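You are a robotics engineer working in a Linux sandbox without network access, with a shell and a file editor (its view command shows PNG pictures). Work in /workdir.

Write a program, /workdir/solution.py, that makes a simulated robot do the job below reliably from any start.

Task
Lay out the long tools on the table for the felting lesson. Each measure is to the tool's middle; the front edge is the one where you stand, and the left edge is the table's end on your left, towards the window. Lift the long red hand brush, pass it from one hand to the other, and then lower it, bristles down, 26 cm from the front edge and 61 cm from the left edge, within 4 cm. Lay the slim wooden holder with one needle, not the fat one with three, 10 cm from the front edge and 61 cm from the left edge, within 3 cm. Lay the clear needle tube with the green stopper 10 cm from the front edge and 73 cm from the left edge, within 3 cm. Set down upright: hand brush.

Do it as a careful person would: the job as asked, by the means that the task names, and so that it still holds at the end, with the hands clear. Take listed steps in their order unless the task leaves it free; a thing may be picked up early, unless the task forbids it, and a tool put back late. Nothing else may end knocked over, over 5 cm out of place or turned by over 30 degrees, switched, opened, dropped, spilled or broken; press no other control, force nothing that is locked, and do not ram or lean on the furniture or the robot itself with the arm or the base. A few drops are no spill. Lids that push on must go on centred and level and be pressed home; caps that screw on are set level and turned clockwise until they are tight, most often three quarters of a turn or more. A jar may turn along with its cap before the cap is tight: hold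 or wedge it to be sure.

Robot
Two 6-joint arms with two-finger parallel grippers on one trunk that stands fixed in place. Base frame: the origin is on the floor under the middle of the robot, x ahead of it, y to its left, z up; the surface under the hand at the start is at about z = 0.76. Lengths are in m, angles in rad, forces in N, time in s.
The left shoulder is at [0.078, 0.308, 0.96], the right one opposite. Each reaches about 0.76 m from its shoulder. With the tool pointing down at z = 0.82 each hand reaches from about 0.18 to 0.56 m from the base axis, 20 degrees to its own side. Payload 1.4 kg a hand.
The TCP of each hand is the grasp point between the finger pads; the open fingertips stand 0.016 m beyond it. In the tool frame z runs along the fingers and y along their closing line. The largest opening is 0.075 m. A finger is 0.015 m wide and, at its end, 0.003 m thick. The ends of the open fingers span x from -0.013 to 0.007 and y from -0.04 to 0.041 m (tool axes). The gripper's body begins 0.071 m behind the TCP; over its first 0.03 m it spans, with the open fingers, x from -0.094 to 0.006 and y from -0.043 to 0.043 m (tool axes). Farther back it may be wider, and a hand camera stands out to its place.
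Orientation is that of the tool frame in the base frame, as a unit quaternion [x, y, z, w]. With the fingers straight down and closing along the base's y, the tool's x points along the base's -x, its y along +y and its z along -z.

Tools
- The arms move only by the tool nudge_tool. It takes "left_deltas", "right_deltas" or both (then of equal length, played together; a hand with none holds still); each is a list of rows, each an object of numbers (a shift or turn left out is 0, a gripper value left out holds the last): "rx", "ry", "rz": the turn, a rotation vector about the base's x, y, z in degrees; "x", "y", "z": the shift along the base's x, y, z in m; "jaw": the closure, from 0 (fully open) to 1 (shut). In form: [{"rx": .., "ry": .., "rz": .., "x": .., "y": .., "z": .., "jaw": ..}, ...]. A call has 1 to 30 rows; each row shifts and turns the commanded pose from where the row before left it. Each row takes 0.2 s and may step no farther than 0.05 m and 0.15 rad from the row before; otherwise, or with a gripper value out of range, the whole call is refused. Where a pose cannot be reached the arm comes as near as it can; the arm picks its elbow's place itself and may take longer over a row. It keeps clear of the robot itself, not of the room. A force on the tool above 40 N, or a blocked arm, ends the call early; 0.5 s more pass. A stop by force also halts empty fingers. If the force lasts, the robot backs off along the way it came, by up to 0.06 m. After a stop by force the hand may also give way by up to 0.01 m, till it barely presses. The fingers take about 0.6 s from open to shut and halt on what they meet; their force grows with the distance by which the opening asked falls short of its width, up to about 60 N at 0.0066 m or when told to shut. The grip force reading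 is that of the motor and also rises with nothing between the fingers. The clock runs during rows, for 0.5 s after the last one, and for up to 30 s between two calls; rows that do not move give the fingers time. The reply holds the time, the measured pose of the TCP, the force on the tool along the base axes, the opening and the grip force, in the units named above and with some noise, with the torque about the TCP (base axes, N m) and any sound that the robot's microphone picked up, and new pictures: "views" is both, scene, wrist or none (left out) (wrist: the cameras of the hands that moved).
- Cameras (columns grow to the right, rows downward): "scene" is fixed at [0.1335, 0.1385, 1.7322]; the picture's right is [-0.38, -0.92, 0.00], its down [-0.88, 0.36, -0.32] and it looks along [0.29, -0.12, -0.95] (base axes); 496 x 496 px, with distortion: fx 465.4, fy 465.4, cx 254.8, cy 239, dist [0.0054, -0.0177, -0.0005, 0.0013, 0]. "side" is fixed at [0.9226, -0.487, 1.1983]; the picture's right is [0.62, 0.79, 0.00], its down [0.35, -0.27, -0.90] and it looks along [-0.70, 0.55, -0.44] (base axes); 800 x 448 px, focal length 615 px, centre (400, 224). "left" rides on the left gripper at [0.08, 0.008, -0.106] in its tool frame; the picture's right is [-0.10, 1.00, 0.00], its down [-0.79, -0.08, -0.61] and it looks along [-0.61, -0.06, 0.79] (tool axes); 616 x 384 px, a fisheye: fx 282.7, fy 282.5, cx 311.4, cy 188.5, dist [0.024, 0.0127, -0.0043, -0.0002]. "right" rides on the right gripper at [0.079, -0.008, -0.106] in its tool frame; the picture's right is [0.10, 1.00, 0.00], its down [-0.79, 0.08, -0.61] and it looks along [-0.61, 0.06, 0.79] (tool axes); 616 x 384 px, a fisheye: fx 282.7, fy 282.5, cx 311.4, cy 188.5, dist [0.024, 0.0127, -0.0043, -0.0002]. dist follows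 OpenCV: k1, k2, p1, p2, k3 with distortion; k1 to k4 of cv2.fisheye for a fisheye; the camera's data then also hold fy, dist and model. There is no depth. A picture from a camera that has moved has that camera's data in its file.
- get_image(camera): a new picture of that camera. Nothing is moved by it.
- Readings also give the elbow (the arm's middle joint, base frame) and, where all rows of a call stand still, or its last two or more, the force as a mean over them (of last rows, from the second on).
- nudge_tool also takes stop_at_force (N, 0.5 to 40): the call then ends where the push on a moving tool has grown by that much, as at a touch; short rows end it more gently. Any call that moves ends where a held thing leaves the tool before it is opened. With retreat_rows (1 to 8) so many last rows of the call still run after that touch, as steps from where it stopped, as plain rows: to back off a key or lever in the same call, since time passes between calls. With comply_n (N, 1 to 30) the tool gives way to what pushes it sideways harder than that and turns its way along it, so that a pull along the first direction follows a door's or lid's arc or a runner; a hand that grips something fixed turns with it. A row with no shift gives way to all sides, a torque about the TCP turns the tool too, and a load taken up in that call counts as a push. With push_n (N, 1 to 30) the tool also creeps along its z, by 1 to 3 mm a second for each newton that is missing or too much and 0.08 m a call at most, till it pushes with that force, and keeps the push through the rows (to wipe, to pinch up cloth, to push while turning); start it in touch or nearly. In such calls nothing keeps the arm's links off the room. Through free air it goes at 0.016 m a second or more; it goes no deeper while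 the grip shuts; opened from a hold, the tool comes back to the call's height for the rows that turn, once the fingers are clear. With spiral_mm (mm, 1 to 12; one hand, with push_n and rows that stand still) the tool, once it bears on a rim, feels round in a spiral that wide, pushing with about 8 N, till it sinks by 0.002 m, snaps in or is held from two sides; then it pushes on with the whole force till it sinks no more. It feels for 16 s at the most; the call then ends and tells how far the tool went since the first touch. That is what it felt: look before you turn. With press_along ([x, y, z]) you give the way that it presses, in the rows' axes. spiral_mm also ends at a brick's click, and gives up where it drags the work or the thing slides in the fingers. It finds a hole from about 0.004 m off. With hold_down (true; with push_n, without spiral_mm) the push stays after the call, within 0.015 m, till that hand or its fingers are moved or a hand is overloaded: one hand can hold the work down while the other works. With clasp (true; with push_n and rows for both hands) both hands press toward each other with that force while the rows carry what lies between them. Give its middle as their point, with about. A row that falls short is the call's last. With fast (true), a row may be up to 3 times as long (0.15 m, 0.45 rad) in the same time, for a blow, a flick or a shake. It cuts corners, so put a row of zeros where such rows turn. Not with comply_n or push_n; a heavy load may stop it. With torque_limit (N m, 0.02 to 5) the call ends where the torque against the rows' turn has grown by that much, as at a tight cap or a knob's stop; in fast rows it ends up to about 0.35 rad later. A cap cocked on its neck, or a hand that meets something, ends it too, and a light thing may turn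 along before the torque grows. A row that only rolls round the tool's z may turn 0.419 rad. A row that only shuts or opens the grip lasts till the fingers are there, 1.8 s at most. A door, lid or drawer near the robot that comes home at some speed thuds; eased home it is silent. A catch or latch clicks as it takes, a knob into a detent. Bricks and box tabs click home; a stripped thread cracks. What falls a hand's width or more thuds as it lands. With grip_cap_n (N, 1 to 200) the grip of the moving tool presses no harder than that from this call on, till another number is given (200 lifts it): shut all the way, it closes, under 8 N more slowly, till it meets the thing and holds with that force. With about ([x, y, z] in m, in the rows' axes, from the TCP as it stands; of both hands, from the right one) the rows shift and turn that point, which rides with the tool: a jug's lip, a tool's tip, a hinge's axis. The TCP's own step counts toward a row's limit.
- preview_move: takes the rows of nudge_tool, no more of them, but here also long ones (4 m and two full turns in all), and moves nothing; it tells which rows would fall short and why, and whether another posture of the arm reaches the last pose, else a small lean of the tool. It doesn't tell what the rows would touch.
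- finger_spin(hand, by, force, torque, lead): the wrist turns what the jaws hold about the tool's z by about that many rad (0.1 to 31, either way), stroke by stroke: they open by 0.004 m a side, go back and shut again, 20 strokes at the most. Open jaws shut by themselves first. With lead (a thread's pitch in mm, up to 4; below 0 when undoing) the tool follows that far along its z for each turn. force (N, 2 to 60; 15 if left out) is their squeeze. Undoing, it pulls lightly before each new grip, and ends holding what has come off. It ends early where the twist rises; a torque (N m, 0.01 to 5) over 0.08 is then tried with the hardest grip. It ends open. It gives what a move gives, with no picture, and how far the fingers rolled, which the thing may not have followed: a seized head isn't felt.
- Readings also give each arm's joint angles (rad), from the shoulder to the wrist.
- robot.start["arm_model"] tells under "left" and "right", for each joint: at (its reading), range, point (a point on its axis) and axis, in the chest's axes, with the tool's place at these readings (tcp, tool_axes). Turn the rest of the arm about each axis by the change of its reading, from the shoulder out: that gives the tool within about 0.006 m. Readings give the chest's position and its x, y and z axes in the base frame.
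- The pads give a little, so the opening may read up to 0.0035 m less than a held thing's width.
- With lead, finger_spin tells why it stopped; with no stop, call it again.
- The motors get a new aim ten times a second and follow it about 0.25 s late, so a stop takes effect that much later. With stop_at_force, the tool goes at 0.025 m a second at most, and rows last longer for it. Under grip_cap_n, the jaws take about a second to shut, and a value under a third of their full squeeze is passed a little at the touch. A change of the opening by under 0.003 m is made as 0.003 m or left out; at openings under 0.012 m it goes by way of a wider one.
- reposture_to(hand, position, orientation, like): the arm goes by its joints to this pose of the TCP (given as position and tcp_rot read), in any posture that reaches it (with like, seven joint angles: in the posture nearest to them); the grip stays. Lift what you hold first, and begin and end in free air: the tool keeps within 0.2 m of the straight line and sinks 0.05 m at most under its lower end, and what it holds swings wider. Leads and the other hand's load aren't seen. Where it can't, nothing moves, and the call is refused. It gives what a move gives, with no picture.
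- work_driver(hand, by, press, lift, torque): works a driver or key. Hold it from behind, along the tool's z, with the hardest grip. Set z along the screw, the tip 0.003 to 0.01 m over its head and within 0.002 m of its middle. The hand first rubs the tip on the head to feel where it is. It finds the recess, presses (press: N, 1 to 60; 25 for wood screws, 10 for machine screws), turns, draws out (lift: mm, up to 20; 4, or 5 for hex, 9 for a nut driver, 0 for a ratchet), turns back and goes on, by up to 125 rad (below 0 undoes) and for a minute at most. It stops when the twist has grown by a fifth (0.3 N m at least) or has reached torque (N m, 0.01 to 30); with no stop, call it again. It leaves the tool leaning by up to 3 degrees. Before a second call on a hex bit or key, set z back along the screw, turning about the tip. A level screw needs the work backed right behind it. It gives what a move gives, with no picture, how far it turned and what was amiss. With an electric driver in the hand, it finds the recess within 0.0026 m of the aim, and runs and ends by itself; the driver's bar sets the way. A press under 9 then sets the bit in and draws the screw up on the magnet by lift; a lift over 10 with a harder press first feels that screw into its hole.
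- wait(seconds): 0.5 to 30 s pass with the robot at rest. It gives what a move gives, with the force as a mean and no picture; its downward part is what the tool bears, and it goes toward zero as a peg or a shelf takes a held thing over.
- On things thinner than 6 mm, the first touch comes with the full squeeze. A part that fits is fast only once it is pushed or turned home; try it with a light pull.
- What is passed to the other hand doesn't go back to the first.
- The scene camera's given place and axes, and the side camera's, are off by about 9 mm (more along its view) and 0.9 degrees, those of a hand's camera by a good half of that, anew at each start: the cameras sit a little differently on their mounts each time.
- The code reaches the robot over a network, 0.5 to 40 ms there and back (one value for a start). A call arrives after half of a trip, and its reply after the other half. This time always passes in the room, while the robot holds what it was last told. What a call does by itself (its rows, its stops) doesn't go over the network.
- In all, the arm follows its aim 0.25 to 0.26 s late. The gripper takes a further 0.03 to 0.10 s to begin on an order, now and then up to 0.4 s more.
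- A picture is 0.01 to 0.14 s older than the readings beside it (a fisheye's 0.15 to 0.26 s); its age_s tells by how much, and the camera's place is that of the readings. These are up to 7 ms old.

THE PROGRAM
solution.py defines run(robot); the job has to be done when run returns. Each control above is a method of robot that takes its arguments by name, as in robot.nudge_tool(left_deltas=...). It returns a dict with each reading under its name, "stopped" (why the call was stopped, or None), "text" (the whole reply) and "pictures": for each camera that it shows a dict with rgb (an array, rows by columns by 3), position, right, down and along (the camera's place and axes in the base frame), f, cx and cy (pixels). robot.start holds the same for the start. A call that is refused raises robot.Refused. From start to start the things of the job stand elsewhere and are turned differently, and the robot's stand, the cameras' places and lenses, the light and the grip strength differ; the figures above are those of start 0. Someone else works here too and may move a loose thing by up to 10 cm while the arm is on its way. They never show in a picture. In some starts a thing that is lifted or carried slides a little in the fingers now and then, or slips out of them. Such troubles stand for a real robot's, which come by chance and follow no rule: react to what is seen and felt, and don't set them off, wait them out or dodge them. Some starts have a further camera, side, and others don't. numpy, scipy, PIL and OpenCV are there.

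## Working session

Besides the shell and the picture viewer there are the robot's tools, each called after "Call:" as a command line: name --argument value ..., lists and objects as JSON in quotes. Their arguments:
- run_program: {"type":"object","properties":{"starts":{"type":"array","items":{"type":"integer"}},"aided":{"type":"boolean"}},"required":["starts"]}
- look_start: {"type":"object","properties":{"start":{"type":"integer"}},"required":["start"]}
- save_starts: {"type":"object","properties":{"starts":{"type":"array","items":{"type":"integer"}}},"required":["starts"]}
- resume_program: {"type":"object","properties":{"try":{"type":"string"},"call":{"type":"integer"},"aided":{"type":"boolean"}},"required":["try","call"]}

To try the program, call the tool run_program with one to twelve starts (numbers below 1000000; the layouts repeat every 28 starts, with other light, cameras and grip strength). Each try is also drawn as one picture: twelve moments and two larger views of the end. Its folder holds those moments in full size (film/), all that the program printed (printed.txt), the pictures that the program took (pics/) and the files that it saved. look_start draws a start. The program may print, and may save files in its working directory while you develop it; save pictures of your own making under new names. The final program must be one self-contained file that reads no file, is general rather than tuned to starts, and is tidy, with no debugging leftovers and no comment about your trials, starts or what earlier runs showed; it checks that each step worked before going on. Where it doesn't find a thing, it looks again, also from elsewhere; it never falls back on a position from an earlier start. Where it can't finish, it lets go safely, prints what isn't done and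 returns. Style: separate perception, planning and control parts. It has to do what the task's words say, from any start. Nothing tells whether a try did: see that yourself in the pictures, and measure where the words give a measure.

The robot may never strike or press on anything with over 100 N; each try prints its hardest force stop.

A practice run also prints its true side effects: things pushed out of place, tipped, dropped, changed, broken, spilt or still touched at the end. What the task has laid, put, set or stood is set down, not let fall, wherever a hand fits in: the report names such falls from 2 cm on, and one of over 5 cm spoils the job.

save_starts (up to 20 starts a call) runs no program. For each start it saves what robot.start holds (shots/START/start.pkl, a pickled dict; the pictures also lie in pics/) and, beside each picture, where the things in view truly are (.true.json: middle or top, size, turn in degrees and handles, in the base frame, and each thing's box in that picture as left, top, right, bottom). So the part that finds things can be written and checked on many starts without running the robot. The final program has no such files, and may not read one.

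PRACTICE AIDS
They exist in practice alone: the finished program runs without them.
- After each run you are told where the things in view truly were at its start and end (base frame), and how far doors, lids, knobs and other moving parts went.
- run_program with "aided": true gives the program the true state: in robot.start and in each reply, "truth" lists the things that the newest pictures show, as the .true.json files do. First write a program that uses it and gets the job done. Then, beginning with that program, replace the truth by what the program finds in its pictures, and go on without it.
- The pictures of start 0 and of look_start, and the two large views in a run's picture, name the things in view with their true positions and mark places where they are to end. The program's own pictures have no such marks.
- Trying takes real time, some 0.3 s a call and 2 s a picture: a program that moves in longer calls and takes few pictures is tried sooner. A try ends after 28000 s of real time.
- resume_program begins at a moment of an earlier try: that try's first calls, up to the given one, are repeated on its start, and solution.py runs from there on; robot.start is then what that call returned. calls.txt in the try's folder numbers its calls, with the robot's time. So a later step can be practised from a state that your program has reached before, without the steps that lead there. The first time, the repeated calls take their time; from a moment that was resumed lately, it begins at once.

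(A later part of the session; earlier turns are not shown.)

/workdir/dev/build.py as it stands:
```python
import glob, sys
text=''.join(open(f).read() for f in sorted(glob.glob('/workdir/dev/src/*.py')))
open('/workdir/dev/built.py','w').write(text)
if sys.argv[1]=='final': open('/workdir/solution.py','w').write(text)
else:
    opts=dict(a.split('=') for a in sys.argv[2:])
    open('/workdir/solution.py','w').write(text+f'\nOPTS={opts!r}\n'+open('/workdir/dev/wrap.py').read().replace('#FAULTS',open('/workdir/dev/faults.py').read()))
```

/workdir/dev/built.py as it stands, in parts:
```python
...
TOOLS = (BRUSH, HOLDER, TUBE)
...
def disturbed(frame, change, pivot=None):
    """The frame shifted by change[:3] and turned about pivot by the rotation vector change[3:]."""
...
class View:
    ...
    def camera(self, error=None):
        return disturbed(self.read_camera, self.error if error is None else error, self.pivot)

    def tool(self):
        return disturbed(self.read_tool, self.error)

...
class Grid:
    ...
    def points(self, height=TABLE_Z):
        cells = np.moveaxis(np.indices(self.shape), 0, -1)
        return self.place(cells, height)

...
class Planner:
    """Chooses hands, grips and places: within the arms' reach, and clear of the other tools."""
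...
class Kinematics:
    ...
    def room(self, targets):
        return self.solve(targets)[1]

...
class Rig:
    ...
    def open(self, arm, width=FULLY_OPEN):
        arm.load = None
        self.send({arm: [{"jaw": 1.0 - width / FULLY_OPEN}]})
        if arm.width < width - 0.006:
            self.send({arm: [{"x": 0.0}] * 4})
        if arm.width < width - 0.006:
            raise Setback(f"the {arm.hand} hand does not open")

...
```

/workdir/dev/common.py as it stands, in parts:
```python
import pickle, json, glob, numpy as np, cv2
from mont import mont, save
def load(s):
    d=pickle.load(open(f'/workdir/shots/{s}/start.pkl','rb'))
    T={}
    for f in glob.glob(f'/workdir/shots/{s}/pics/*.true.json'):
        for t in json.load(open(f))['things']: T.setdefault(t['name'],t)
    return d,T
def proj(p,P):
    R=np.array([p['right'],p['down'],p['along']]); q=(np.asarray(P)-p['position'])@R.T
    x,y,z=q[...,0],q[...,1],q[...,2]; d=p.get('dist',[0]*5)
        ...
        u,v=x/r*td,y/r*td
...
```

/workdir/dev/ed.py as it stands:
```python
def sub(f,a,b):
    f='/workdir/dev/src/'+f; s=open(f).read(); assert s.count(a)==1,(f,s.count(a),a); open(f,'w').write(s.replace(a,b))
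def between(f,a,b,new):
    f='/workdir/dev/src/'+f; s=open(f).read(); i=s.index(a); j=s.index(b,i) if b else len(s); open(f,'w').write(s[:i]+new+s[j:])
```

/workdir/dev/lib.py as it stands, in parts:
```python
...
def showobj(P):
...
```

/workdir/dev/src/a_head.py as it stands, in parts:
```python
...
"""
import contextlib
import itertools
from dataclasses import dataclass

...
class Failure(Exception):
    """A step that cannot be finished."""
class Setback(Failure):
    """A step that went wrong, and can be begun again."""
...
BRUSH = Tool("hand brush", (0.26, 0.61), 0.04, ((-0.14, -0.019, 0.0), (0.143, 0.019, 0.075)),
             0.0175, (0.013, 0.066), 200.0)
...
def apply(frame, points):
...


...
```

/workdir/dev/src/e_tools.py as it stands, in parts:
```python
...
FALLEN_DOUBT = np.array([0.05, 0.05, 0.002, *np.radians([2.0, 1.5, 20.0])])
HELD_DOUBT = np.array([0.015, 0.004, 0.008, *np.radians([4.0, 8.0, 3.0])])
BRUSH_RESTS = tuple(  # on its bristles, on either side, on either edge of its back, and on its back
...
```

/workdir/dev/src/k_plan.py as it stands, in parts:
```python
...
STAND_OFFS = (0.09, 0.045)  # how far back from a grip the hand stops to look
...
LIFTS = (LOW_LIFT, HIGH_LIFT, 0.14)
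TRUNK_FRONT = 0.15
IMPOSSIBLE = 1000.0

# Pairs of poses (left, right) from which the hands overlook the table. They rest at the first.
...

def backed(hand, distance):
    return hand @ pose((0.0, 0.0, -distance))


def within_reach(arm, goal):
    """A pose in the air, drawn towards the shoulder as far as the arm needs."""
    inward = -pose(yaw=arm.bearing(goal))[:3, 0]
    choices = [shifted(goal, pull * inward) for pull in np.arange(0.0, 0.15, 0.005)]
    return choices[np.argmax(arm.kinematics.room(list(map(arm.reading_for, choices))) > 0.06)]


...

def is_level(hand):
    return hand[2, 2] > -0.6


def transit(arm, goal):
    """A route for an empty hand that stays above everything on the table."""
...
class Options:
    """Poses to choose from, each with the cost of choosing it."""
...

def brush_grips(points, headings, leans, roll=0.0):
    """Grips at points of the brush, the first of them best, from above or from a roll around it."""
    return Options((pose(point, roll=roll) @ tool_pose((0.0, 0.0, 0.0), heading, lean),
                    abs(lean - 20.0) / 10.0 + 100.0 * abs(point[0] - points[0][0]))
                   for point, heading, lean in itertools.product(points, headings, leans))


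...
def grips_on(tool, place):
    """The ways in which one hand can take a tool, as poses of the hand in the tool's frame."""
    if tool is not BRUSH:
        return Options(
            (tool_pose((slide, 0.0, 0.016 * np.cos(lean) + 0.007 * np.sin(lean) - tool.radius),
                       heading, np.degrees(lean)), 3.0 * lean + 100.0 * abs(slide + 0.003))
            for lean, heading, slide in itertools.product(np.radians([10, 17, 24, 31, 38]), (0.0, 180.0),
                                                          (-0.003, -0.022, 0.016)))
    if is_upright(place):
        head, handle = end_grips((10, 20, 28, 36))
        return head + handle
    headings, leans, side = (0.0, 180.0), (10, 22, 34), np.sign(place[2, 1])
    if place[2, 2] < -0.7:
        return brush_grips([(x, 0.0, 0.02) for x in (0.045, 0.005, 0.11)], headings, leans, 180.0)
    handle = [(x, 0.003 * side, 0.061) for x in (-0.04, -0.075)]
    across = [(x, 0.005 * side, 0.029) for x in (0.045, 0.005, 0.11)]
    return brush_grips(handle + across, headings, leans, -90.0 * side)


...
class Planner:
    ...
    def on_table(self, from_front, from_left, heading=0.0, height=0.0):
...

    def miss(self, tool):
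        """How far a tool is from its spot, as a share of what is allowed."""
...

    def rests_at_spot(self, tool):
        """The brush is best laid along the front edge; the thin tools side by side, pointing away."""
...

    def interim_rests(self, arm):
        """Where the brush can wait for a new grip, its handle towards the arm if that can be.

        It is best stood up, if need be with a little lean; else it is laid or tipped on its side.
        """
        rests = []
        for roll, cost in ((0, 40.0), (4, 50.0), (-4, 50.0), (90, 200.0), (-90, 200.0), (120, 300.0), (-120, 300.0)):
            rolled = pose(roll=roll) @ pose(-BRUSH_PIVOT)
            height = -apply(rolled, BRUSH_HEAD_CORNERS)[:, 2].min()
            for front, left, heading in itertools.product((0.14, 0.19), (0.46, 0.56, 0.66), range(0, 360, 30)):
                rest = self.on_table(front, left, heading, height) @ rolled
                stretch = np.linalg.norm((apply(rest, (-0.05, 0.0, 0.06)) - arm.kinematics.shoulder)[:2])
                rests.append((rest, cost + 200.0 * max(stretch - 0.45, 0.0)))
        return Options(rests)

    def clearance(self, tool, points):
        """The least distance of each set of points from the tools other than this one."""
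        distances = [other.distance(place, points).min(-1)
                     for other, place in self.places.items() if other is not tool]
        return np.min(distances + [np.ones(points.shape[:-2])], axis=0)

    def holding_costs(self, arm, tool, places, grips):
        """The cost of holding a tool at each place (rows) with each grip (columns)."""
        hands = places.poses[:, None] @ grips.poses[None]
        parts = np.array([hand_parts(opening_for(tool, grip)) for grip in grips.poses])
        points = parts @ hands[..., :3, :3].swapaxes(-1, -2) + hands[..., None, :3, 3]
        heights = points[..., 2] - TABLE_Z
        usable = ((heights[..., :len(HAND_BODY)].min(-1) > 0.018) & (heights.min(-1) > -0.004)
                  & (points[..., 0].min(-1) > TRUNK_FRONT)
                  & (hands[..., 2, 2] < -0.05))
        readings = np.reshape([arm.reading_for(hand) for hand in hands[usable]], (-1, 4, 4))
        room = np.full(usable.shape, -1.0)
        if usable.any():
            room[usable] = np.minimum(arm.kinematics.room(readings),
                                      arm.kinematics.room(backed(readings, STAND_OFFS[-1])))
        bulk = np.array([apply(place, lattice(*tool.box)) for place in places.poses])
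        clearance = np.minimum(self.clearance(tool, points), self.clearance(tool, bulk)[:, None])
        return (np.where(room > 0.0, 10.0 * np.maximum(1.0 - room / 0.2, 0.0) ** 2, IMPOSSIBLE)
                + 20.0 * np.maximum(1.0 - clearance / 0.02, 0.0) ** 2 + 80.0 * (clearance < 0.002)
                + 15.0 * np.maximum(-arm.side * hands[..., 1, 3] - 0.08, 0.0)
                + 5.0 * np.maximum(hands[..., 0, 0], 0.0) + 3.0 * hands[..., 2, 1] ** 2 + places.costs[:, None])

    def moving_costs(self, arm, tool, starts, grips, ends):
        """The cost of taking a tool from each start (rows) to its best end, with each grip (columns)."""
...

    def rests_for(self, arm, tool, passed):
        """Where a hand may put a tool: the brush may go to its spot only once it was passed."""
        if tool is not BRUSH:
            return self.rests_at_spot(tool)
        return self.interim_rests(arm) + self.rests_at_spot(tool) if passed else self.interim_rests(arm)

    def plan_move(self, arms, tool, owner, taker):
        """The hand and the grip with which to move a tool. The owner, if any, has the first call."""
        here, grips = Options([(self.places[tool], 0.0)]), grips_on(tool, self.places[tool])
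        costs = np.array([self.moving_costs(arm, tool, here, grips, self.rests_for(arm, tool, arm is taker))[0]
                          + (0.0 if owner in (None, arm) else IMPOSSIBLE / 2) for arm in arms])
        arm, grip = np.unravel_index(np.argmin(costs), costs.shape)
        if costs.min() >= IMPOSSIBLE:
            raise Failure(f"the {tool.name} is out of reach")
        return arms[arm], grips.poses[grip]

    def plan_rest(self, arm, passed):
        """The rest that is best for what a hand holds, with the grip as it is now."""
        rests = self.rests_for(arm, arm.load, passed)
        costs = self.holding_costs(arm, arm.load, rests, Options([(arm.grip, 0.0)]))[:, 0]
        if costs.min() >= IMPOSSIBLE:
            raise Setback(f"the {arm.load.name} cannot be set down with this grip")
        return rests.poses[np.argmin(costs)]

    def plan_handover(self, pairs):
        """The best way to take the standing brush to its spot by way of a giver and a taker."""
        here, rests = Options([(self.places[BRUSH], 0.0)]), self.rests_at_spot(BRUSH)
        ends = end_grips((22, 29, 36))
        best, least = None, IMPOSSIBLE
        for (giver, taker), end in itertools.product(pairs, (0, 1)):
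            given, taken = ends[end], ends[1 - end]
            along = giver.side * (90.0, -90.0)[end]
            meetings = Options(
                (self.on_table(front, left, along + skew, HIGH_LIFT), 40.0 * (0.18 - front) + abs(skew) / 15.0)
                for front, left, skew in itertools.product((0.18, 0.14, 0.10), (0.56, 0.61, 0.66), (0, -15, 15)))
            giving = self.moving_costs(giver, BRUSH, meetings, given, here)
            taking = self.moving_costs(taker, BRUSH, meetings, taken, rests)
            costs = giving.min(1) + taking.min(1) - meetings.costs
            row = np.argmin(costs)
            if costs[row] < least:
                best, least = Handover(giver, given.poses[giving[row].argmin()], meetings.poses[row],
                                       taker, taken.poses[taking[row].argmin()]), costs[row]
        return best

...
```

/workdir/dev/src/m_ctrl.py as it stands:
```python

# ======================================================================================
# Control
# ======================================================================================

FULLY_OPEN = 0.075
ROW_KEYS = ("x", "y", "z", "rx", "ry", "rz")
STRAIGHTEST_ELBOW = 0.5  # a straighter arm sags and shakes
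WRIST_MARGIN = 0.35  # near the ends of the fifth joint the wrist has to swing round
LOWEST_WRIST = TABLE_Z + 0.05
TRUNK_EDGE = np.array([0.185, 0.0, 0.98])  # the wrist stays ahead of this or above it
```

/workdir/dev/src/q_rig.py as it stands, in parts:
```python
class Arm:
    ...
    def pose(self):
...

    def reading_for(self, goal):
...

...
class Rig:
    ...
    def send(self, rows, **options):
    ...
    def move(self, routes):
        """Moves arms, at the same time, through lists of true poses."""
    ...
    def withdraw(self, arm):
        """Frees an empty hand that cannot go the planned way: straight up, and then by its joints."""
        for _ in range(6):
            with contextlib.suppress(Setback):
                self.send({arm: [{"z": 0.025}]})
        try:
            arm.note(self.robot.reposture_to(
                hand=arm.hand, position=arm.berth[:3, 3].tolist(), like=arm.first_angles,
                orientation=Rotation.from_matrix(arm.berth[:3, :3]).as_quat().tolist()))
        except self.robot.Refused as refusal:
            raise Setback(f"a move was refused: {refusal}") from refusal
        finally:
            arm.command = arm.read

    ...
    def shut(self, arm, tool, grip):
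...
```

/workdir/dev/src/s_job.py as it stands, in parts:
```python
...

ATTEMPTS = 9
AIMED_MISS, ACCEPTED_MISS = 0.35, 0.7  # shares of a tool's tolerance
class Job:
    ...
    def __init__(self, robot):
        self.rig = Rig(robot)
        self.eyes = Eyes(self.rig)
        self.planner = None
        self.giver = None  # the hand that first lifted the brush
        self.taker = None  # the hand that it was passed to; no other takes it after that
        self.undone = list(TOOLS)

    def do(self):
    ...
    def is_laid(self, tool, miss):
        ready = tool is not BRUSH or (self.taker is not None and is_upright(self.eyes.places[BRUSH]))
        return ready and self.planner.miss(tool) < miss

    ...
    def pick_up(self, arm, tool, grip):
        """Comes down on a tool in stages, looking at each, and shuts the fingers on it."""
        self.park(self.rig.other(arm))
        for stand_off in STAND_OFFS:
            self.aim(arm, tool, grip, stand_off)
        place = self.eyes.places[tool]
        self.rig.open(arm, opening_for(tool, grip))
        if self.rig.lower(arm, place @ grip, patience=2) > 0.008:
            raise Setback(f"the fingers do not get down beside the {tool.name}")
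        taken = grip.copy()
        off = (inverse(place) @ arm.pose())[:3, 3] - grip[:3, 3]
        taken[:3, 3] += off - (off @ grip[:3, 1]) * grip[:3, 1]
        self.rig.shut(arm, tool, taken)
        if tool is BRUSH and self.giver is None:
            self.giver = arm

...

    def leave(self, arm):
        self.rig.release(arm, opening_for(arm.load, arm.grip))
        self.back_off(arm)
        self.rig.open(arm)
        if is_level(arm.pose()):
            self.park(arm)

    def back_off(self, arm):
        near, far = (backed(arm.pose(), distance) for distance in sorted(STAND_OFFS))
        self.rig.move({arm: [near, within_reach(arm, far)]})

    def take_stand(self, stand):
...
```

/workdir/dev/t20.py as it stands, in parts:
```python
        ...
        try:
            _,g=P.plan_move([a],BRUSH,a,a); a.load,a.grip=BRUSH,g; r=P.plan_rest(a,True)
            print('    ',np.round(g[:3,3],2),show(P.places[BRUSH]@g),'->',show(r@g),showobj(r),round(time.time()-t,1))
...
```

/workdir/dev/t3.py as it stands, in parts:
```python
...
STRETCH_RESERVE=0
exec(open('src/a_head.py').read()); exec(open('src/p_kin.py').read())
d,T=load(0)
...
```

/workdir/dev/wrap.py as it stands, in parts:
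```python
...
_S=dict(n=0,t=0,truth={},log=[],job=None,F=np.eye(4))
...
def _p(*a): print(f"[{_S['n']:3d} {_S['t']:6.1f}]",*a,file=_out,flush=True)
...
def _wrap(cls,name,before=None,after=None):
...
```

```bash
cd /workdir/dev; cat > e1.py <<'EOF'
from ed import *
# a tool counts as laid only after a proper set-down
sub('s_job.py','''        self.undone = list(TOOLS)
''','''        self.lifted = set()  # the tools that were taken and have not been set down since
        self.undone = list(TOOLS)
''')
sub('s_job.py','''        return ready and self.planner.miss(tool) < miss''','''        return ready and tool not in self.lifted and self.planner.miss(tool) < miss''')
sub('s_job.py','''        self.rig.shut(arm, tool, taken)
''','''        self.rig.shut(arm, tool, taken)
        self.lifted.add(tool)
''')
sub('s_job.py','''    def leave(self, arm):
''','''    def leave(self, arm):
        self.lifted.discard(arm.load)
''')
sub('s_job.py','ATTEMPTS = 9','ATTEMPTS = 12')
sub('s_job.py','''        near, far = (backed(arm.pose(), distance) for distance in sorted(STAND_OFFS))
        self.rig.move({arm: [near, within_reach(arm, far)]})
''','''        route = [drawn_back(arm.pose())]
        if not is_level(arm.pose()):
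            route.append(within_reach(arm, backed(arm.pose(), STAND_OFFS[0])))
        self.rig.move({arm: route})
''')
# planning
sub('k_plan.py','''def backed(hand, distance):
    return hand @ pose((0.0, 0.0, -distance))
''','''def is_level(hands):
    return hands[..., 2, 2] > -0.6


def backed(hand, distance):
    return hand @ pose((0.0, 0.0, -distance))


def drawn_back(hands):
    """Where open hands are free of what they held. A level one has a finger underneath it."""
    return np.where(is_level(hands)[..., None, None], backed(hands, 0.07), backed(hands, STAND_OFFS[-1]))
''')
sub('k_plan.py','''def is_level(hand):
    return hand[2, 2] > -0.6


''','')
sub('k_plan.py','''    return choices[np.argmax(arm.kinematics.room(list(map(arm.reading_for, choices))) > 0.06)]''',
'''    room = arm.kinematics.room([arm.reading_for(choice) for choice in choices])
    return choices[np.argmax(np.minimum(room, 0.06))]''')
sub('k_plan.py','arm.kinematics.room(backed(readings, STAND_OFFS[-1])))','arm.kinematics.room(drawn_back(readings)))')
sub('k_plan.py','''.min(-1) > 0.018) & (heights''','''.min(-1) > 0.014) & (heights''')
sub('k_plan.py','(hands[..., 2, 2] < -0.05)','(hands[..., 2, 2] < 0.03)')
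sub('k_plan.py','''        It is best stood up, if need be with a little lean; else it is laid or tipped on its side.''','''        It is best stood up; else it is laid on its side, or so that it tips onto its side.''')
sub('k_plan.py','((0, 40.0), (4, 50.0), (-4, 50.0), (90, 200.0)','((0, 40.0), (90, 200.0)')
sub('k_plan.py','itertools.product((0.14, 0.19), (0.46, 0.56, 0.66), range(0, 360, 30))','itertools.product((0.14, 0.19, 0.24), (0.46, 0.56, 0.66), range(0, 360, 30))')
sub('k_plan.py','''    handle = [(x, 0.003 * side, 0.061) for x in (-0.04, -0.075)]
    across = [(x, 0.005 * side, 0.029) for x in (0.045, 0.005, 0.11)]
    return brush_grips(handle + across, headings, leans, -90.0 * side)
''','''    # The handle is taken facing the head, so that the bristles do not blind the hand's camera.
    handle = [(x, 0.003 * side, 0.062) for x in (-0.04, -0.075)]
    across = [(x, 0.005 * side, 0.029) for x in (0.045, 0.005, 0.11)]
    return (brush_grips(handle, [0.0], leans, -90.0 * side)
            + brush_grips(across, headings, leans, -90.0 * side, cost=8.0))
''')
sub('k_plan.py','def brush_grips(points, headings, leans, roll=0.0):','def brush_grips(points, headings, leans, roll=0.0, cost=0.0):')
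sub('k_plan.py','abs(lean - 20.0) / 10.0 + 100.0 * abs(point[0] - points[0][0]))','cost + abs(lean - 20.0) / 10.0 + 100.0 * abs(point[0] - points[0][0]))')
sub('m_ctrl.py','TRUNK_EDGE = np.array([0.185, 0.0, 0.98])','TRUNK_EDGE = np.array([0.215, 0.0, 0.96])')
sub('e_tools.py','*np.radians([4.0, 8.0, 3.0])','*np.radians([0.7, 8.0, 3.0])')
sub('q_rig.py','''        """Frees an empty hand that cannot go the planned way: straight up, and then by its joints."""
        for _ in range(6):
            with contextlib.suppress(Setback):
                self.send({arm: [{"z": 0.025}]})
''','''        """Frees an empty hand that cannot go the planned way: back, up, and then by its joints."""
        for way in [-arm.read[:3, 2]] * 3 + [UP] * 4:
            with contextlib.suppress(Setback):
                self.send({arm: [dict(zip(ROW_KEYS, (0.025 * way).tolist()))]})
''')
EOF
python t14.py > o1.txt 2>&1; python e1.py && python t14.py > o2.txt 2>&1; diff <(sed 's/ [0-9.]*$//' o1.txt) <(sed 's/ [0-9.]*$//' o2.txt); tail -6 o2.txt; python t20.py > o3.txt 2>&1; awk '/^--/{if(n)printf "%s ",n; n=0;next}{n++}END{print n}' o3.txt; grep -v "\[" o3.txt; head -30 o3.txt
```

```text
27 right head [0.386 0.048 0.813] h93 l22 b0 meet [0.48 0.   0.86] y-90.0 p0.0 r0.0 rest [0.581 0.102 0.824] h-70 l36 b0 0.26 1.0
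[array([0.16]), array([0.17])]
[array([0.09]), array([0.23])]
[array([0.24]), array([0.15])]
[array([0.38]), array([0.28])]
[array([0.36]), array([0.29])]
1 2 1 5 2 1 2 1 1 1 2 2 2 2 5 1 3 2 2 5 1 5 2 5 2 1 2 5 2 5 3
<sys>:0: UserWarning: Gimbal lock detected. Setting third angle to zero since it is not possible to uniquely determine all angles.
     the hand brush is out of reach
     the hand brush is out of reach
     the hand brush is out of reach
     the hand brush is out of reach
     the hand brush is out of reach
     the hand brush is out of reach
     the hand brush is out of reach
<sys>:0: UserWarning: Gimbal lock detected. Setting third angle to zero since it is not possible to uniquely determine all angles.
-- left [ 0.505 -0.013  0.778] y112.6 p0.0 r90.0
     [0.04 0.   0.03] [0.514 0.04  0.783] h-67 l22 b-0 -> [0.407 0.245 0.783] h-90 l22 b0 [0.378 0.2   0.778] y90.0 p0.0 r90.0 1.8
     [-0.08  0.    0.06] [0.44  0.125 0.781] h90 l10 b0 -> [ 0.547 -0.025  0.822] h-80 l-180 b-90 [0.55 0.05 0.76] y90.0 p0.0 r0.0 1.7
-- right [ 0.533 -0.019  0.778] y-80.9 p-0.0 r-90.0
     the hand brush is out of reach
-- left [0.447 0.058 0.822] y85.9 p2.3 r150.0
     [0.04 0.   0.02] [0.46  0.102 0.803] h-93 l25 b30 -> [0.335 0.128 0.795] h-0 l22 b-60 [0.38  0.145 0.805] y180.0 p0.0 r-120.0 1.3
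     [ 0.04 -0.    0.03] [0.335 0.123 0.783] h-0 l22 b0 -> [0.403 0.245 0.783] h-90 l22 b0 [0.432 0.2   0.778] y90.0 p0.0 r-90.0 1.9
     [-0.04 -0.    0.06] [0.37  0.16  0.781] h90 l10 b0 -> [0.34  0.21  0.781] h-0 l10 b0 [0.38  0.148 0.778] y0.0 p0.0 r-90.0 1.8
     [-0.04 -0.    0.06] [0.34  0.21  0.781] h-0 l22 b0 -> [0.34  0.21  0.781] h-0 l22 b0 [0.38  0.148 0.778] y0.0 p0.0 r-90.0 1.7
     [-0.04 -0.    0.06] [0.34  0.21  0.781] h-0 l22 b0 -> [0.34  0.21  0.781] h-0 l22 b0 [0.38  0.148 0.778] y0.0 p0.0 r-90.0 1.9
-- right [ 0.48  -0.001  0.778] y-97.3 p0.0 r90.0
     [0.04 0.   0.03] [ 0.445 -0.041  0.783] h83 l10 b0 -> [0.338 0.027 0.783] h-60 l10 b0 [ 0.335 -0.026  0.778] y120.0 p0.0 r90.0 1.7
     [-0.04  0.    0.06] [ 0.409 -0.03   0.781] h120 l22 b0 -> [0.533 0.027 0.822] h-8 l-180 b-90 [0.5  0.05 0.76] y150.0 p0.0 r0.0 1.6
-- left [0.455 0.052 0.778] y-57.6 p-0.0 r-90.0
     [-0.04 -0.    0.06] [0.486 0.119 0.781] h-58 l10 b0 -> [0.584 0.087 0.822] h100 l-180 b90 [0.6  0.05 0.76] y-70.0 p0.0 r0.0 1.8
-- right [0.478 0.081 0.822] y85.6 p2.3 r150.0
     [0.04 0.   0.02] [0.492 0.124 0.803] h87 l19 b-30 -> [ 0.425 -0.028  0.795] h-0 l22 b60 [ 0.38  -0.045  0.805] y0.0 p0.0 r-120.0 1.4
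     [-0.04 -0.    0.06] [0.34  0.01  0.781] h-0 l10 b0 -> [0.46  0.047 0.822] h170 l-180 b90 [0.5  0.05 0.76] y0.0 p0.0 r0.0 1.9
-- left [0.515 0.148 0.778] y-37.1 p0.0 r90.0
     [-0.08  0.    0.06] [0.418 0.144 0.781] h-37 l10 b0 -> [ 0.597 -0.025  0.822] h-80 l-180 b-90 [0.6  0.05 0.76] y90.0 p0.0 r0.0 1.8
-- right [0.576 0.078 0.778] y106.2 p0.0 r-90.0
     the hand brush is out of reach
-- left [0.515 0.045 0.822] y-87.3 p2.3 r150.0
     the hand brush is out of reach
-- right [ 0.401 -0.008  0.778] y66.4 p0.0 r90.0
     [-0.04  0.    0.06] [ 0.442 -0.069  0.781] h66 l34 b0 -> [0.463 0.127 0.822] h4 l-180 b-90 [0.43 0.15 0.76] y150.0 p0.0 r0.0 1.8
     the hand brush is out of reach
-- left [0.436 0.067 0.778] y-75.2 p0.0 r-90.0
```

```bash
cd /workdir/dev; cat > e2.py <<'EOF'
from ed import *
between('k_plan.py','    def interim_rests(self, arm):','    def clearance(self','''    def rests_nearby(self, roll):
        """Poses in front of the robot in which the brush, rolled by so much, touches the table."""
        rolled = pose(roll=roll) @ pose(-BRUSH_PIVOT)
        height = -apply(rolled, BRUSH_HEAD_CORNERS)[:, 2].min()
        return Options((self.on_table(front, left, heading, height) @ rolled, 0.0)
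                       for front, left, heading in itertools.product(
                           (0.14, 0.19, 0.24), (0.46, 0.56, 0.66), range(0, 360, 30)))

    @functools.cache
    def interim_rests(self, arm):
        """Where the brush can wait for a new grip, each at the cost of going on from there.

        It is best stood up; else it is laid on its side, or so that it tips onto its side.
        """
        def onward(starts, ends):
            grips = grips_on(BRUSH, starts.poses[0])
            return np.minimum(self.moving_costs(arm, BRUSH, starts, grips, ends).min(1), DEAD_END)

        standing, final = self.rests_nearby(0.0), self.rests_at_spot(BRUSH)
        standing.costs = REGRIP + onward(standing, final)
        rests = standing
        for side in (1.0, -1.0):
            lying, tipping = self.rests_nearby(90.0 * side), self.rests_nearby(120.0 * side)
            lying.costs = REGRIP + onward(lying, standing + final)
            tipping.costs = REGRIP + lying.costs
            rests = rests + lying + tipping
        return rests

''')
between('k_plan.py','    def rests_for(self','    def plan_handover(self','''    def rests_for(self, arm, tool, passed):
        """The kinds of rest for a tool, the best first. The brush is passed before it is laid."""
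        if tool is not BRUSH or passed:
            yield self.rests_at_spot(tool)
        if tool is BRUSH:
            yield self.interim_rests(arm)

    def plan_move(self, arms, tool, owner, taker):
        """The hand and the grip with which to move a tool. The owner, if any, has the first call."""
        here, grips = Options([(self.places[tool], 0.0)]), grips_on(tool, self.places[tool])
        for team in ([owner], arms) if owner else (arms,):
            costs = np.array([np.min([self.moving_costs(arm, tool, here, grips, rests)[0]
                                      for rests in self.rests_for(arm, tool, arm is taker)], axis=0)
                              for arm in team])
            if costs.min() < IMPOSSIBLE:
                arm, grip = np.unravel_index(np.argmin(costs), costs.shape)
                return team[arm], grips.poses[grip]
        raise Failure(f"the {tool.name} is out of reach")

    def plan_rest(self, arm, passed):
        """The rest that is best for what a hand holds, with the grip as it is now."""
        for rests in self.rests_for(arm, arm.load, passed):
            costs = self.holding_costs(arm, arm.load, rests, Options([(arm.grip, 0.0)]))[:, 0]
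            if costs.min() < IMPOSSIBLE:
                return rests.poses[np.argmin(costs)]
        raise Setback(f"the {arm.load.name} cannot be set down with this grip")

''')
sub('k_plan.py','IMPOSSIBLE = 1000.0','REGRIP, DEAD_END, IMPOSSIBLE = 50.0, 400.0, 1000.0  # costs')
sub('a_head.py','import contextlib\n','import contextlib\nimport functools\n')
EOF
python e2.py; sed -i 's/_,g=P.plan_move(\[a\],BRUSH,a,a); a.load,a.grip=BRUSH,g; r=P.plan_rest(a,True)/b,g=P.plan_move(arms,BRUSH,a,a); b.load,b.grip=BRUSH,g; r=P.plan_rest(b,b is a)/; s/print(.    .,np.round(g/print("    ","" if b is a else "OTHER",np.round(g/' t20.py; time python t20.py > o3.txt 2>&1; awk '/^--/{if(n)printf "%s ",n; n=0;next}{n++}END{print n}' o3.txt; grep -B3 "out of reach" o3.txt | grep -v "^--$" | cut -c1-200; grep -c OTHER o3.txt
```

```text
1 2 2 5 2 1 2 1 2 1 5 2 2 2 2 1 5 2 2 5 1 5 2 5 2 1 2 5 2 5 3
     OTHER [ 0.04 -0.    0.03] [0.536 0.113 0.783] h-74 l22 b0 -> [0.472 0.127 0.783] h-120 l22 b0 [0.475 0.074 0.778] y60.0 p0.0 r-90.0 8.9
      [-0.04 -0.    0.06] [0.401 0.07  0.781] h60 l22 b0 -> [0.534 0.087 0.822] h88 l-180 b90 [0.55 0.05 0.76] y-70.0 p0.0 r0.0 1.7
-- left [0.515 0.045 0.822] y-87.3 p2.3 r150.0
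     the hand brush is out of reach
      [ 0.04 -0.    0.03] [ 0.484 -0.057  0.783] h-83 l10 b0 -> [ 0.507 -0.042  0.783] h-30 l10 b0 [ 0.454 -0.045  0.778] y-30.0 p0.0 r-90.0 3.8
      [-0.04 -0.    0.06] [0.45  0.029 0.781] h-30 l22 b0 -> [0.584 0.087 0.822] h88 l-180 b90 [0.6  0.05 0.76] y-70.0 p0.0 r0.0 1.6
-- left [ 0.511 -0.025  0.822] y-84.1 p2.3 r150.0
     the hand brush is out of reach
2
real	3m30.898s
user	3m13.063s
sys	0m17.313s
```

```bash
cd /workdir/dev; python - <<'EOF'
blocks=open('o3.txt').read().split('\n-- ')
for b in blocks:
    if b.count('\n')>=5: print('--','\n'.join(b.split('\n')[:5]))
EOF
```

```text
-- left [0.447 0.058 0.822] y85.9 p2.3 r150.0
      [0.04 0.   0.02] [0.46  0.102 0.803] h-93 l25 b30 -> [0.385 0.028 0.795] h-0 l22 b-60 [0.43  0.045 0.805] y180.0 p0.0 r-120.0 3.8
      [ 0.04 -0.    0.03] [0.385 0.023 0.783] h-0 l22 b0 -> [0.403 0.245 0.783] h-90 l22 b0 [0.432 0.2   0.778] y90.0 p0.0 r-90.0 1.9
      [-0.04 -0.    0.06] [0.37  0.16  0.781] h90 l10 b0 -> [0.34  0.21  0.781] h-0 l10 b0 [0.38  0.148 0.778] y0.0 p0.0 r-90.0 1.9
      [-0.04 -0.    0.06] [0.34  0.21  0.781] h-0 l22 b0 -> [0.34  0.21  0.781] h-0 l22 b0 [0.38  0.148 0.778] y0.0 p0.0 r-90.0 1.8
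-- right [ 0.401 -0.008  0.778] y66.4 p0.0 r90.0
      [-0.04  0.    0.06] [ 0.442 -0.069  0.781] h66 l22 b0 -> [0.34  0.04  0.781] h-0 l22 b0 [0.38  0.102 0.778] y0.0 p0.0 r90.0 3.9
      [-0.04  0.    0.06] [0.34  0.04  0.781] h-0 l22 b0 -> [0.34  0.04  0.781] h-0 l22 b0 [0.38  0.102 0.778] y0.0 p0.0 r90.0 1.8
      [-0.04  0.    0.06] [0.34  0.04  0.781] h-0 l22 b0 -> [0.34  0.04  0.781] h-0 l22 b0 [0.38  0.102 0.778] y0.0 p0.0 r90.0 1.6
      [-0.04  0.    0.06] [0.34  0.04  0.781] h-0 l22 b0 -> [0.34  0.04  0.781] h-0 l22 b0 [0.38  0.102 0.778] y0.0 p0.0 r90.0 1.8
-- right [ 0.46  -0.068  0.778] y120.6 p0.0 r90.0
      [0.04 0.   0.03] [ 0.462 -0.015  0.783] h-59 l10 b0 -> [0.33  0.053 0.783] h-30 l10 b0 [0.354 0.005 0.778] y150.0 p0.0 r90.0 3.6
      [-0.04  0.    0.06] [0.42  0.039 0.781] h150 l10 b0 -> [0.34  0.04  0.781] h-0 l10 b0 [0.38  0.102 0.778] y0.0 p0.0 r90.0 1.7
      [-0.04  0.    0.06] [0.34  0.04  0.781] h-0 l22 b0 -> [0.34  0.04  0.781] h-0 l22 b0 [0.38  0.102 0.778] y0.0 p0.0 r90.0 1.5
      [-0.04  0.    0.06] [0.34  0.04  0.781] h-0 l22 b0 -> [0.34  0.04  0.781] h-0 l22 b0 [0.38  0.102 0.778] y0.0 p0.0 r90.0 1.7
-- left [ 0.427 -0.004  0.778] y112.1 p0.0 r90.0
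      [0.04 0.   0.03] [0.437 0.048 0.783] h-68 l22 b-0 -> [0.357 0.245 0.783] h-90 l22 b0 [0.328 0.2   0.778] y90.0 p0.0 r90.0 3.7
      [-0.04  0.    0.06] [0.39  0.16  0.781] h90 l10 b0 -> [0.34  0.19  0.781] h-0 l10 b0 [0.38  0.252 0.778] y0.0 p0.0 r90.0 1.5
      [-0.04  0.    0.06] [0.34  0.19  0.781] h-0 l22 b0 -> [0.34  0.19  0.781] h-0 l22 b0 [0.38  0.252 0.778] y0.0 p0.0 r90.0 1.7
      [-0.04  0.    0.06] [0.34  0.19  0.781] h-0 l22 b0 -> [0.34  0.19  0.781] h-0 l22 b0 [0.38  0.252 0.778] y0.0 p0.0 r90.0 1.7
-- left [ 0.361 -0.008  0.822] y83.5 p2.3 r150.0
      [0.04 0.   0.02] [0.376 0.035 0.803] h-95 l25 b30 -> [0.335 0.078 0.795] h-0 l22 b-60 [0.38  0.095 0.805] y180.0 p0.0 r-120.0 3.5
      [ 0.04 -0.    0.03] [0.335 0.073 0.783] h-0 l22 b0 -> [0.403 0.195 0.783] h-90 l22 b0 [0.432 0.15  0.778] y90.0 p0.0 r-90.0 1.6
      [ 0.04 -0.    0.03] [0.403 0.195 0.783] h-90 l22 b0 -> [0.403 0.195 0.783] h-90 l22 b0 [0.432 0.15  0.778] y90.0 p0.0 r-90.0 1.7
      [ 0.04 -0.    0.03] [0.403 0.195 0.783] h-90 l22 b0 -> [0.403 0.195 0.783] h-90 l22 b0 [0.432 0.15  0.778] y90.0 p0.0 r-90.0 1.7
-- left [ 0.51  -0.011  0.778] y86.9 p-0.0 r-90.0
      [ 0.04 -0.    0.03] [0.484 0.035 0.783] h-93 l22 b0 -> [0.403 0.195 0.783] h-90 l22 b0 [0.432 0.15  0.778] y90.0 p0.0 r-90.0 3.8
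      [ 0.04 -0.    0.03] [0.403 0.195 0.783] h-90 l22 b0 -> [0.403 0.195 0.783] h-90 l22 b0 [0.432 0.15  0.778] y90.0 p0.0 r-90.0 1.7
      [ 0.04 -0.    0.03] [0.403 0.195 0.783] h-90 l22 b0 -> [0.403 0.195 0.783] h-90 l22 b0 [0.432 0.15  0.778] y90.0 p0.0 r-90.0 1.7
      [ 0.04 -0.    0.03] [0.403 0.195 0.783] h-90 l22 b0 -> [0.403 0.195 0.783] h-90 l22 b0 [0.432 0.15  0.778] y90.0 p0.0 r-90.0 1.5
-- left [0.481 0.059 0.822] y-51.9 p2.3 r150.0
      [0.04 0.   0.02] [0.501 0.018 0.803] h-51 l31 b-30 -> [0.425 0.128 0.795] h-0 l34 b-60 [0.38  0.145 0.805] y0.0 p0.0 r120.0 3.3
      [-0.04  0.    0.06] [0.34  0.09  0.781] h-0 l22 b0 -> [0.34  0.19  0.781] h-0 l22 b0 [0.38  0.252 0.778] y0.0 p0.0 r90.0 1.7
      [-0.04  0.    0.06] [0.34  0.19  0.781] h-0 l22 b0 -> [0.34  0.19  0.781] h-0 l22 b0 [0.38  0.252 0.778] y0.0 p0.0 r90.0 1.6
      [-0.04  0.    0.06] [0.34  0.19  0.781] h-0 l22 b0 -> [0.34  0.19  0.781] h-0 l22 b0 [0.38  0.252 0.778] y0.0 p0.0 r90.0 1.8
-- left [0.34  0.035 0.778] y-102.7 p0.0 r-90.0
      [-0.04 -0.    0.06] [0.409 0.061 0.781] h-103 l22 b0 -> [0.34  0.21  0.781] h-0 l22 b0 [0.38  0.148 0.778] y0.0 p0.0 r-90.0 3.9
      [-0.04 -0.    0.06] [0.34  0.21  0.781] h-0 l22 b0 -> [0.34  0.21  0.781] h-0 l22 b0 [0.38  0.148 0.778] y0.0 p0.0 r-90.0 1.7
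      [-0.04 -0.    0.06] [0.34  0.21  0.781] h-0 l22 b0 -> [0.34  0.21  0.781] h-0 l22 b0 [0.38  0.148 0.778] y0.0 p0.0 r-90.0 1.6
      [-0.04 -0.    0.06] [0.34  0.21  0.781] h-0 l22 b0 -> [0.34  0.21  0.781] h-0 l22 b0 [0.38  0.148 0.778] y0.0 p0.0 r-90.0 1.7
```

```bash
cd /workdir/dev; cat > t29.py <<'EOF'
from lib import *
import warnings; warnings.simplefilter('ignore')
d,T=load(0); arms=[Arm(d,h) for h in HANDS]
print(arms[0].kinematics.limits.T)
for fx in (0.24,0.29,0.34):
  P=Planner(pose((fx,0.66,0.76)),{})
  for a in arms:
    for k in (1,2):
        g=grips_on(BRUSH,BRUSH_RESTS[k]); g=Options(list(zip(g.poses,g.costs))[:6])
        st=P.rests_nearby(0.0); c=P.holding_costs(a,BRUSH,st,g); ok=(c<IMPOSSIBLE).any(1)
        fin=P.rests_at_spot(BRUSH); cf=P.holding_costs(a,BRUSH,fin,g)
        on=P.moving_costs(a,BRUSH,st,grips_on(BRUSH,st.poses[0]),fin).min(1)<IMPOSSIBLE
        print(fx,a.hand,k,'standing feasible',ok.sum(),'with onward',(ok&on).sum(),'final',(cf<IMPOSSIBLE).any(1).sum(),[showobj(p)[:24] for p in st.poses[ok][:4]])
EOF
python t29.py
```

```text
[[-2.583 -1.536  0.035 -1.536  0.035 -2.059]
 [ 3.019  2.059  3.054  1.536  3.107  2.059]]
0.24 left 1 standing feasible 0 with onward 0 final 0 []
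0.24 left 2 standing feasible 0 with onward 0 final 0 []
0.24 right 1 standing feasible 7 with onward 0 final 3 ['[0.38 0.2  0.76] y150.0 ', '[0.38 0.2  0.76] y180.0 ', '[0.43 0.2  0.76] y150.0 ', '[0.48 0.2  0.76] y90.0 p']
0.24 right 2 standing feasible 9 with onward 5 final 3 ['[0.38 0.2  0.76] y30.0 p', '[0.43 0.2  0.76] y0.0 p0', '[0.43 0.2  0.76] y30.0 p', '[0.48 0.2  0.76] y0.0 p0']
0.29 left 1 standing feasible 1 with onward 1 final 2 ['[0.53 0.   0.76] y90.0 p']
0.29 left 2 standing feasible 2 with onward 2 final 0 ['[0.53 0.   0.76] y-150.0', '[0.53 0.   0.76] y-60.0 ']
0.29 right 1 standing feasible 14 with onward 4 final 16 ['[0.43 0.2  0.76] y150.0 ', '[0.48 0.2  0.76] y90.0 p', '[0.48 0.2  0.76] y120.0 ', '[0.48 0.2  0.76] y150.0 ']
0.29 right 2 standing feasible 15 with onward 6 final 15 ['[0.43 0.2  0.76] y0.0 p0', '[0.43 0.2  0.76] y30.0 p', '[0.48 0.2  0.76] y0.0 p0', '[0.48 0.2  0.76] y30.0 p']
0.34 left 1 standing feasible 4 with onward 2 final 15 ['[0.53 0.   0.76] y90.0 p', '[0.58 0.   0.76] y0.0 p0', '[0.58 0.   0.76] y60.0 p', '[0.58 0.   0.76] y90.0 p']
0.34 left 2 standing feasible 6 with onward 4 final 16 ['[0.53 0.   0.76] y-150.0', '[0.53 0.   0.76] y-60.0 ', '[0.58 0.1  0.76] y-60.0 ', '[0.58 0.   0.76] y-150.0']
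0.34 right 1 standing feasible 24 with onward 6 final 21 ['[0.48 0.2  0.76] y90.0 p', '[0.48 0.2  0.76] y120.0 ', '[0.48 0.2  0.76] y150.0 ', '[0.48 0.1  0.76] y150.0 ']
0.34 right 2 standing feasible 24 with onward 6 final 22 ['[0.48 0.2  0.76] y0.0 p0', '[0.48 0.2  0.76] y30.0 p', '[0.48 0.2  0.76] y-60.0 ', '[0.48 0.2  0.76] y-30.0 ']
```

```bash
cd /workdir/dev; cat > t30.py <<'EOF'
from lib import *
import collections
R=collections.defaultdict(list)
for s in range(28):
    d,T=load(s); c=T['craft table']['top']; fx,ly=c[0]-0.49,c[1]+0.76
    for n,t in T.items():
        if 'centre' in t: R[n].append((t['centre'][0]-fx,ly-t['centre'][1],*t.get('size',(0,0,0))))
for n,v in R.items():
    v=np.array(v); print(f"{n:34s} {len(v):2d} front {v[:,0].min():.2f}-{v[:,0].max():.2f} left {v[:,1].min():.2f}-{v[:,1].max():.2f} size {v[:,2:].mean(0)}")
EOF
python t30.py
```

```text
hand brush                         28 front 0.04-0.24 left 0.33-0.66 size [0.284 0.036 0.078]
slim wooden needle holder          28 front 0.09-0.09 left 0.87-0.87 size [0.012 0.011 0.081]
spare needle tube                  28 front 0.19-0.19 left 0.86-0.86 size [0.019 0.019 0.088]
needle peg                         27 front 0.09-0.09 left 0.91-0.91 size [0.003 0.005 0.024]
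short felting needle               17 front 0.09-0.09 left 0.93-0.94 size [0.004 0.001 0.07 ]
needle tube stopper                28 front 0.14-0.14 left 0.86-0.86 size [0.018 0.017 0.015]
spare felting needle               27 front 0.19-0.19 left 0.86-0.86 size [0.005 0.002 0.076]
kitchen scale tare button          19 front 0.32-0.32 left 0.17-0.18 size [0. 0. 0.]
lilac wool tuft                    17 front 0.33-0.33 left 0.26-0.26 size [0. 0. 0.]
tool drawer                        13 front 0.21-0.21 left 0.34-0.34 size [0. 0. 0.]
punch cap                          24 front 0.35-0.35 left 0.89-0.89 size [0.031 0.031 0.041]
wooden holder handle               20 front 0.37-0.37 left 0.86-0.86 size [0.021 0.02  0.053]
clear needle guard                 17 front 0.38-0.38 left 0.70-0.71 size [0. 0. 0.]
wooden three-needle holder         11 front 0.40-0.41 left 0.86-0.86 size [0.027 0.026 0.027]
guard lock collar                  13 front 0.39-0.39 left 0.71-0.72 size [0. 0. 0.]
seven-needle felting punch          6 front 0.40-0.40 left 0.74-0.74 size [0.029 0.029 0.056]
white foam block                    3 front 0.39-0.39 left 1.01-1.01 size [0. 0. 0.]
holder needle                       1 front 0.44-0.44 left 0.86-0.86 size [0.005 0.005 0.079]
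kitchen scale                       3 front 0.41-0.41 left 0.12-0.12 size [0.17  0.22  0.018]
yellow wool tuft                    5 front 0.38-0.38 left 0.33-0.33 size [0. 0. 0.]
```

View /workdir/start0/pics/000_scene.png

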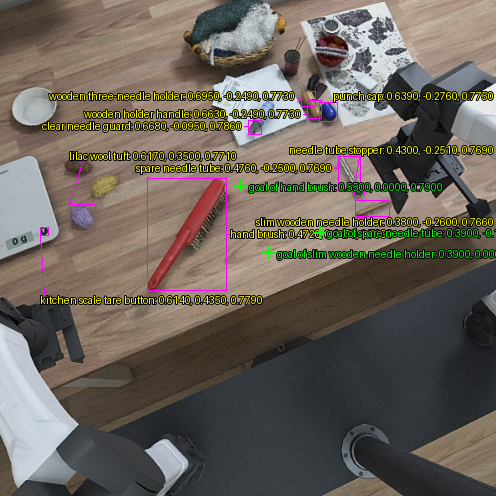

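```bash
cd /workdir/dev; cat > e3.py <<'EOF'
from ed import *
between('k_plan.py','    def rests_nearby(self, roll):','    @functools.cache','''    def rests_nearby(self, roll, step):
        """Poses near the front edge in which the brush, rolled by so much, touches the table."""
        rolled = pose(roll=roll) @ pose(-BRUSH_PIVOT)
        height = -apply(rolled, BRUSH_HEAD_CORNERS)[:, 2].min()
        return Options((self.on_table(front, left, heading, height) @ rolled, 0.0)
                       for front, left, heading in itertools.product(
                           np.arange(0.14, 0.30, step), np.arange(0.46, 0.77, step), range(0, 360, 20))
                       if front + 0.15 * abs(np.cos(np.radians(heading))) < WORK_DEPTH)

''')
sub('k_plan.py','self.rests_nearby(0.0), self','self.rests_nearby(0.0, 0.05), self')
sub('k_plan.py','self.rests_nearby(90.0 * side), self.rests_nearby(120.0 * side)','(self.rests_nearby(roll * side, 0.1) for roll in (90.0, 120.0))')
sub('k_plan.py','TRUNK_FRONT = 0.15\n','TRUNK_FRONT = 0.15\nWORK_DEPTH = 0.34  # the strip along the front edge that the brush is kept to\n')
sub('k_plan.py','''        for team in ([owner], arms) if owner else (arms,):
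''','''        for team, limit in ([owner] if owner else arms, DEAD_END), (arms, IMPOSSIBLE):
''')
sub('k_plan.py','''            if costs.min() < IMPOSSIBLE:
                arm, grip''','''            if costs.min() < limit:
                arm, grip''')
EOF
python e3.py; sed -i 's/rests_nearby(0.0)/rests_nearby(0.0,0.05)/' t29.py; python t29.py | cut -c1-70;  time python t20.py > o3.txt 2>&1; awk '/^--/{if(n)printf "%s ",n; n=0;next}{n++}END{print n}' o3.txt; grep -c "out of reach" o3.txt; grep -c OTHER o3.txt
```

```text
[[-2.583 -1.536  0.035 -1.536  0.035 -2.059]
 [ 3.019  2.059  3.054  1.536  3.107  2.059]]
0.24 left 1 standing feasible 2 with onward 0 final 0 ['[ 0.53 -0.05  
0.24 left 2 standing feasible 2 with onward 2 final 0 ['[ 0.53 -0.05  
0.24 right 1 standing feasible 13 with onward 2 final 3 ['[0.38 0.2  0
0.24 right 2 standing feasible 13 with onward 6 final 3 ['[0.38 0.2  0
0.29 left 1 standing feasible 10 with onward 2 final 2 ['[ 0.48 -0.1  
0.29 left 2 standing feasible 11 with onward 7 final 0 ['[ 0.48 -0.05 
0.29 right 1 standing feasible 32 with onward 8 final 16 ['[0.43 0.2  
0.29 right 2 standing feasible 27 with onward 8 final 15 ['[0.43 0.2  
0.34 left 1 standing feasible 27 with onward 6 final 15 ['[ 0.48 -0.1 
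0.34 left 2 standing feasible 30 with onward 12 final 16 ['[ 0.48 -0.0
0.34 right 1 standing feasible 60 with onward 13 final 21 ['[0.48 0.2 
0.34 right 2 standing feasible 47 with onward 10 final 22 ['[0.48 0.2 
1 2 2 3 2 1 2 1 3 1 2 2 2 2 2 1 3 2 2 2 1 3 2 3 2 1 2 3 2 2 3
2
3
real	3m53.802s
user	3m32.991s
sys	0m20.879s
```

```bash
cd /workdir/dev; cat >> faults.py <<'EOF'
    def _corrupt(job,tool,kind,far):
        f=_S['fault']
        if f['done'] or f['kind']!=kind or tool is not TOOLS[int(f['share']*1000)%3]: return
        f['done']=True; rng=np.random.default_rng(int(f['share']*1e6)); a=rng.uniform(0,6.28); r=rng.uniform(0.03,far)
        job.eyes.places[tool]=disturbed(job.eyes.places[tool],np.array([r*np.cos(a),r*np.sin(a),0,0,0,rng.uniform(-.4,.4)])); _p('FAULT drop: moved',kind,tool.name,round(r,3))
    _wrap(Job,'see_to',before=lambda j,tool:_corrupt(j,tool,'moved',0.1))
    _wrap(Job,'aim',after=lambda r,j,arm,tool,grip,so:so<0.05 and _corrupt(j,tool,'late',0.05))
EOF
python build.py dev fault=holder,tube,moved,late
```

```text
(no output)
```

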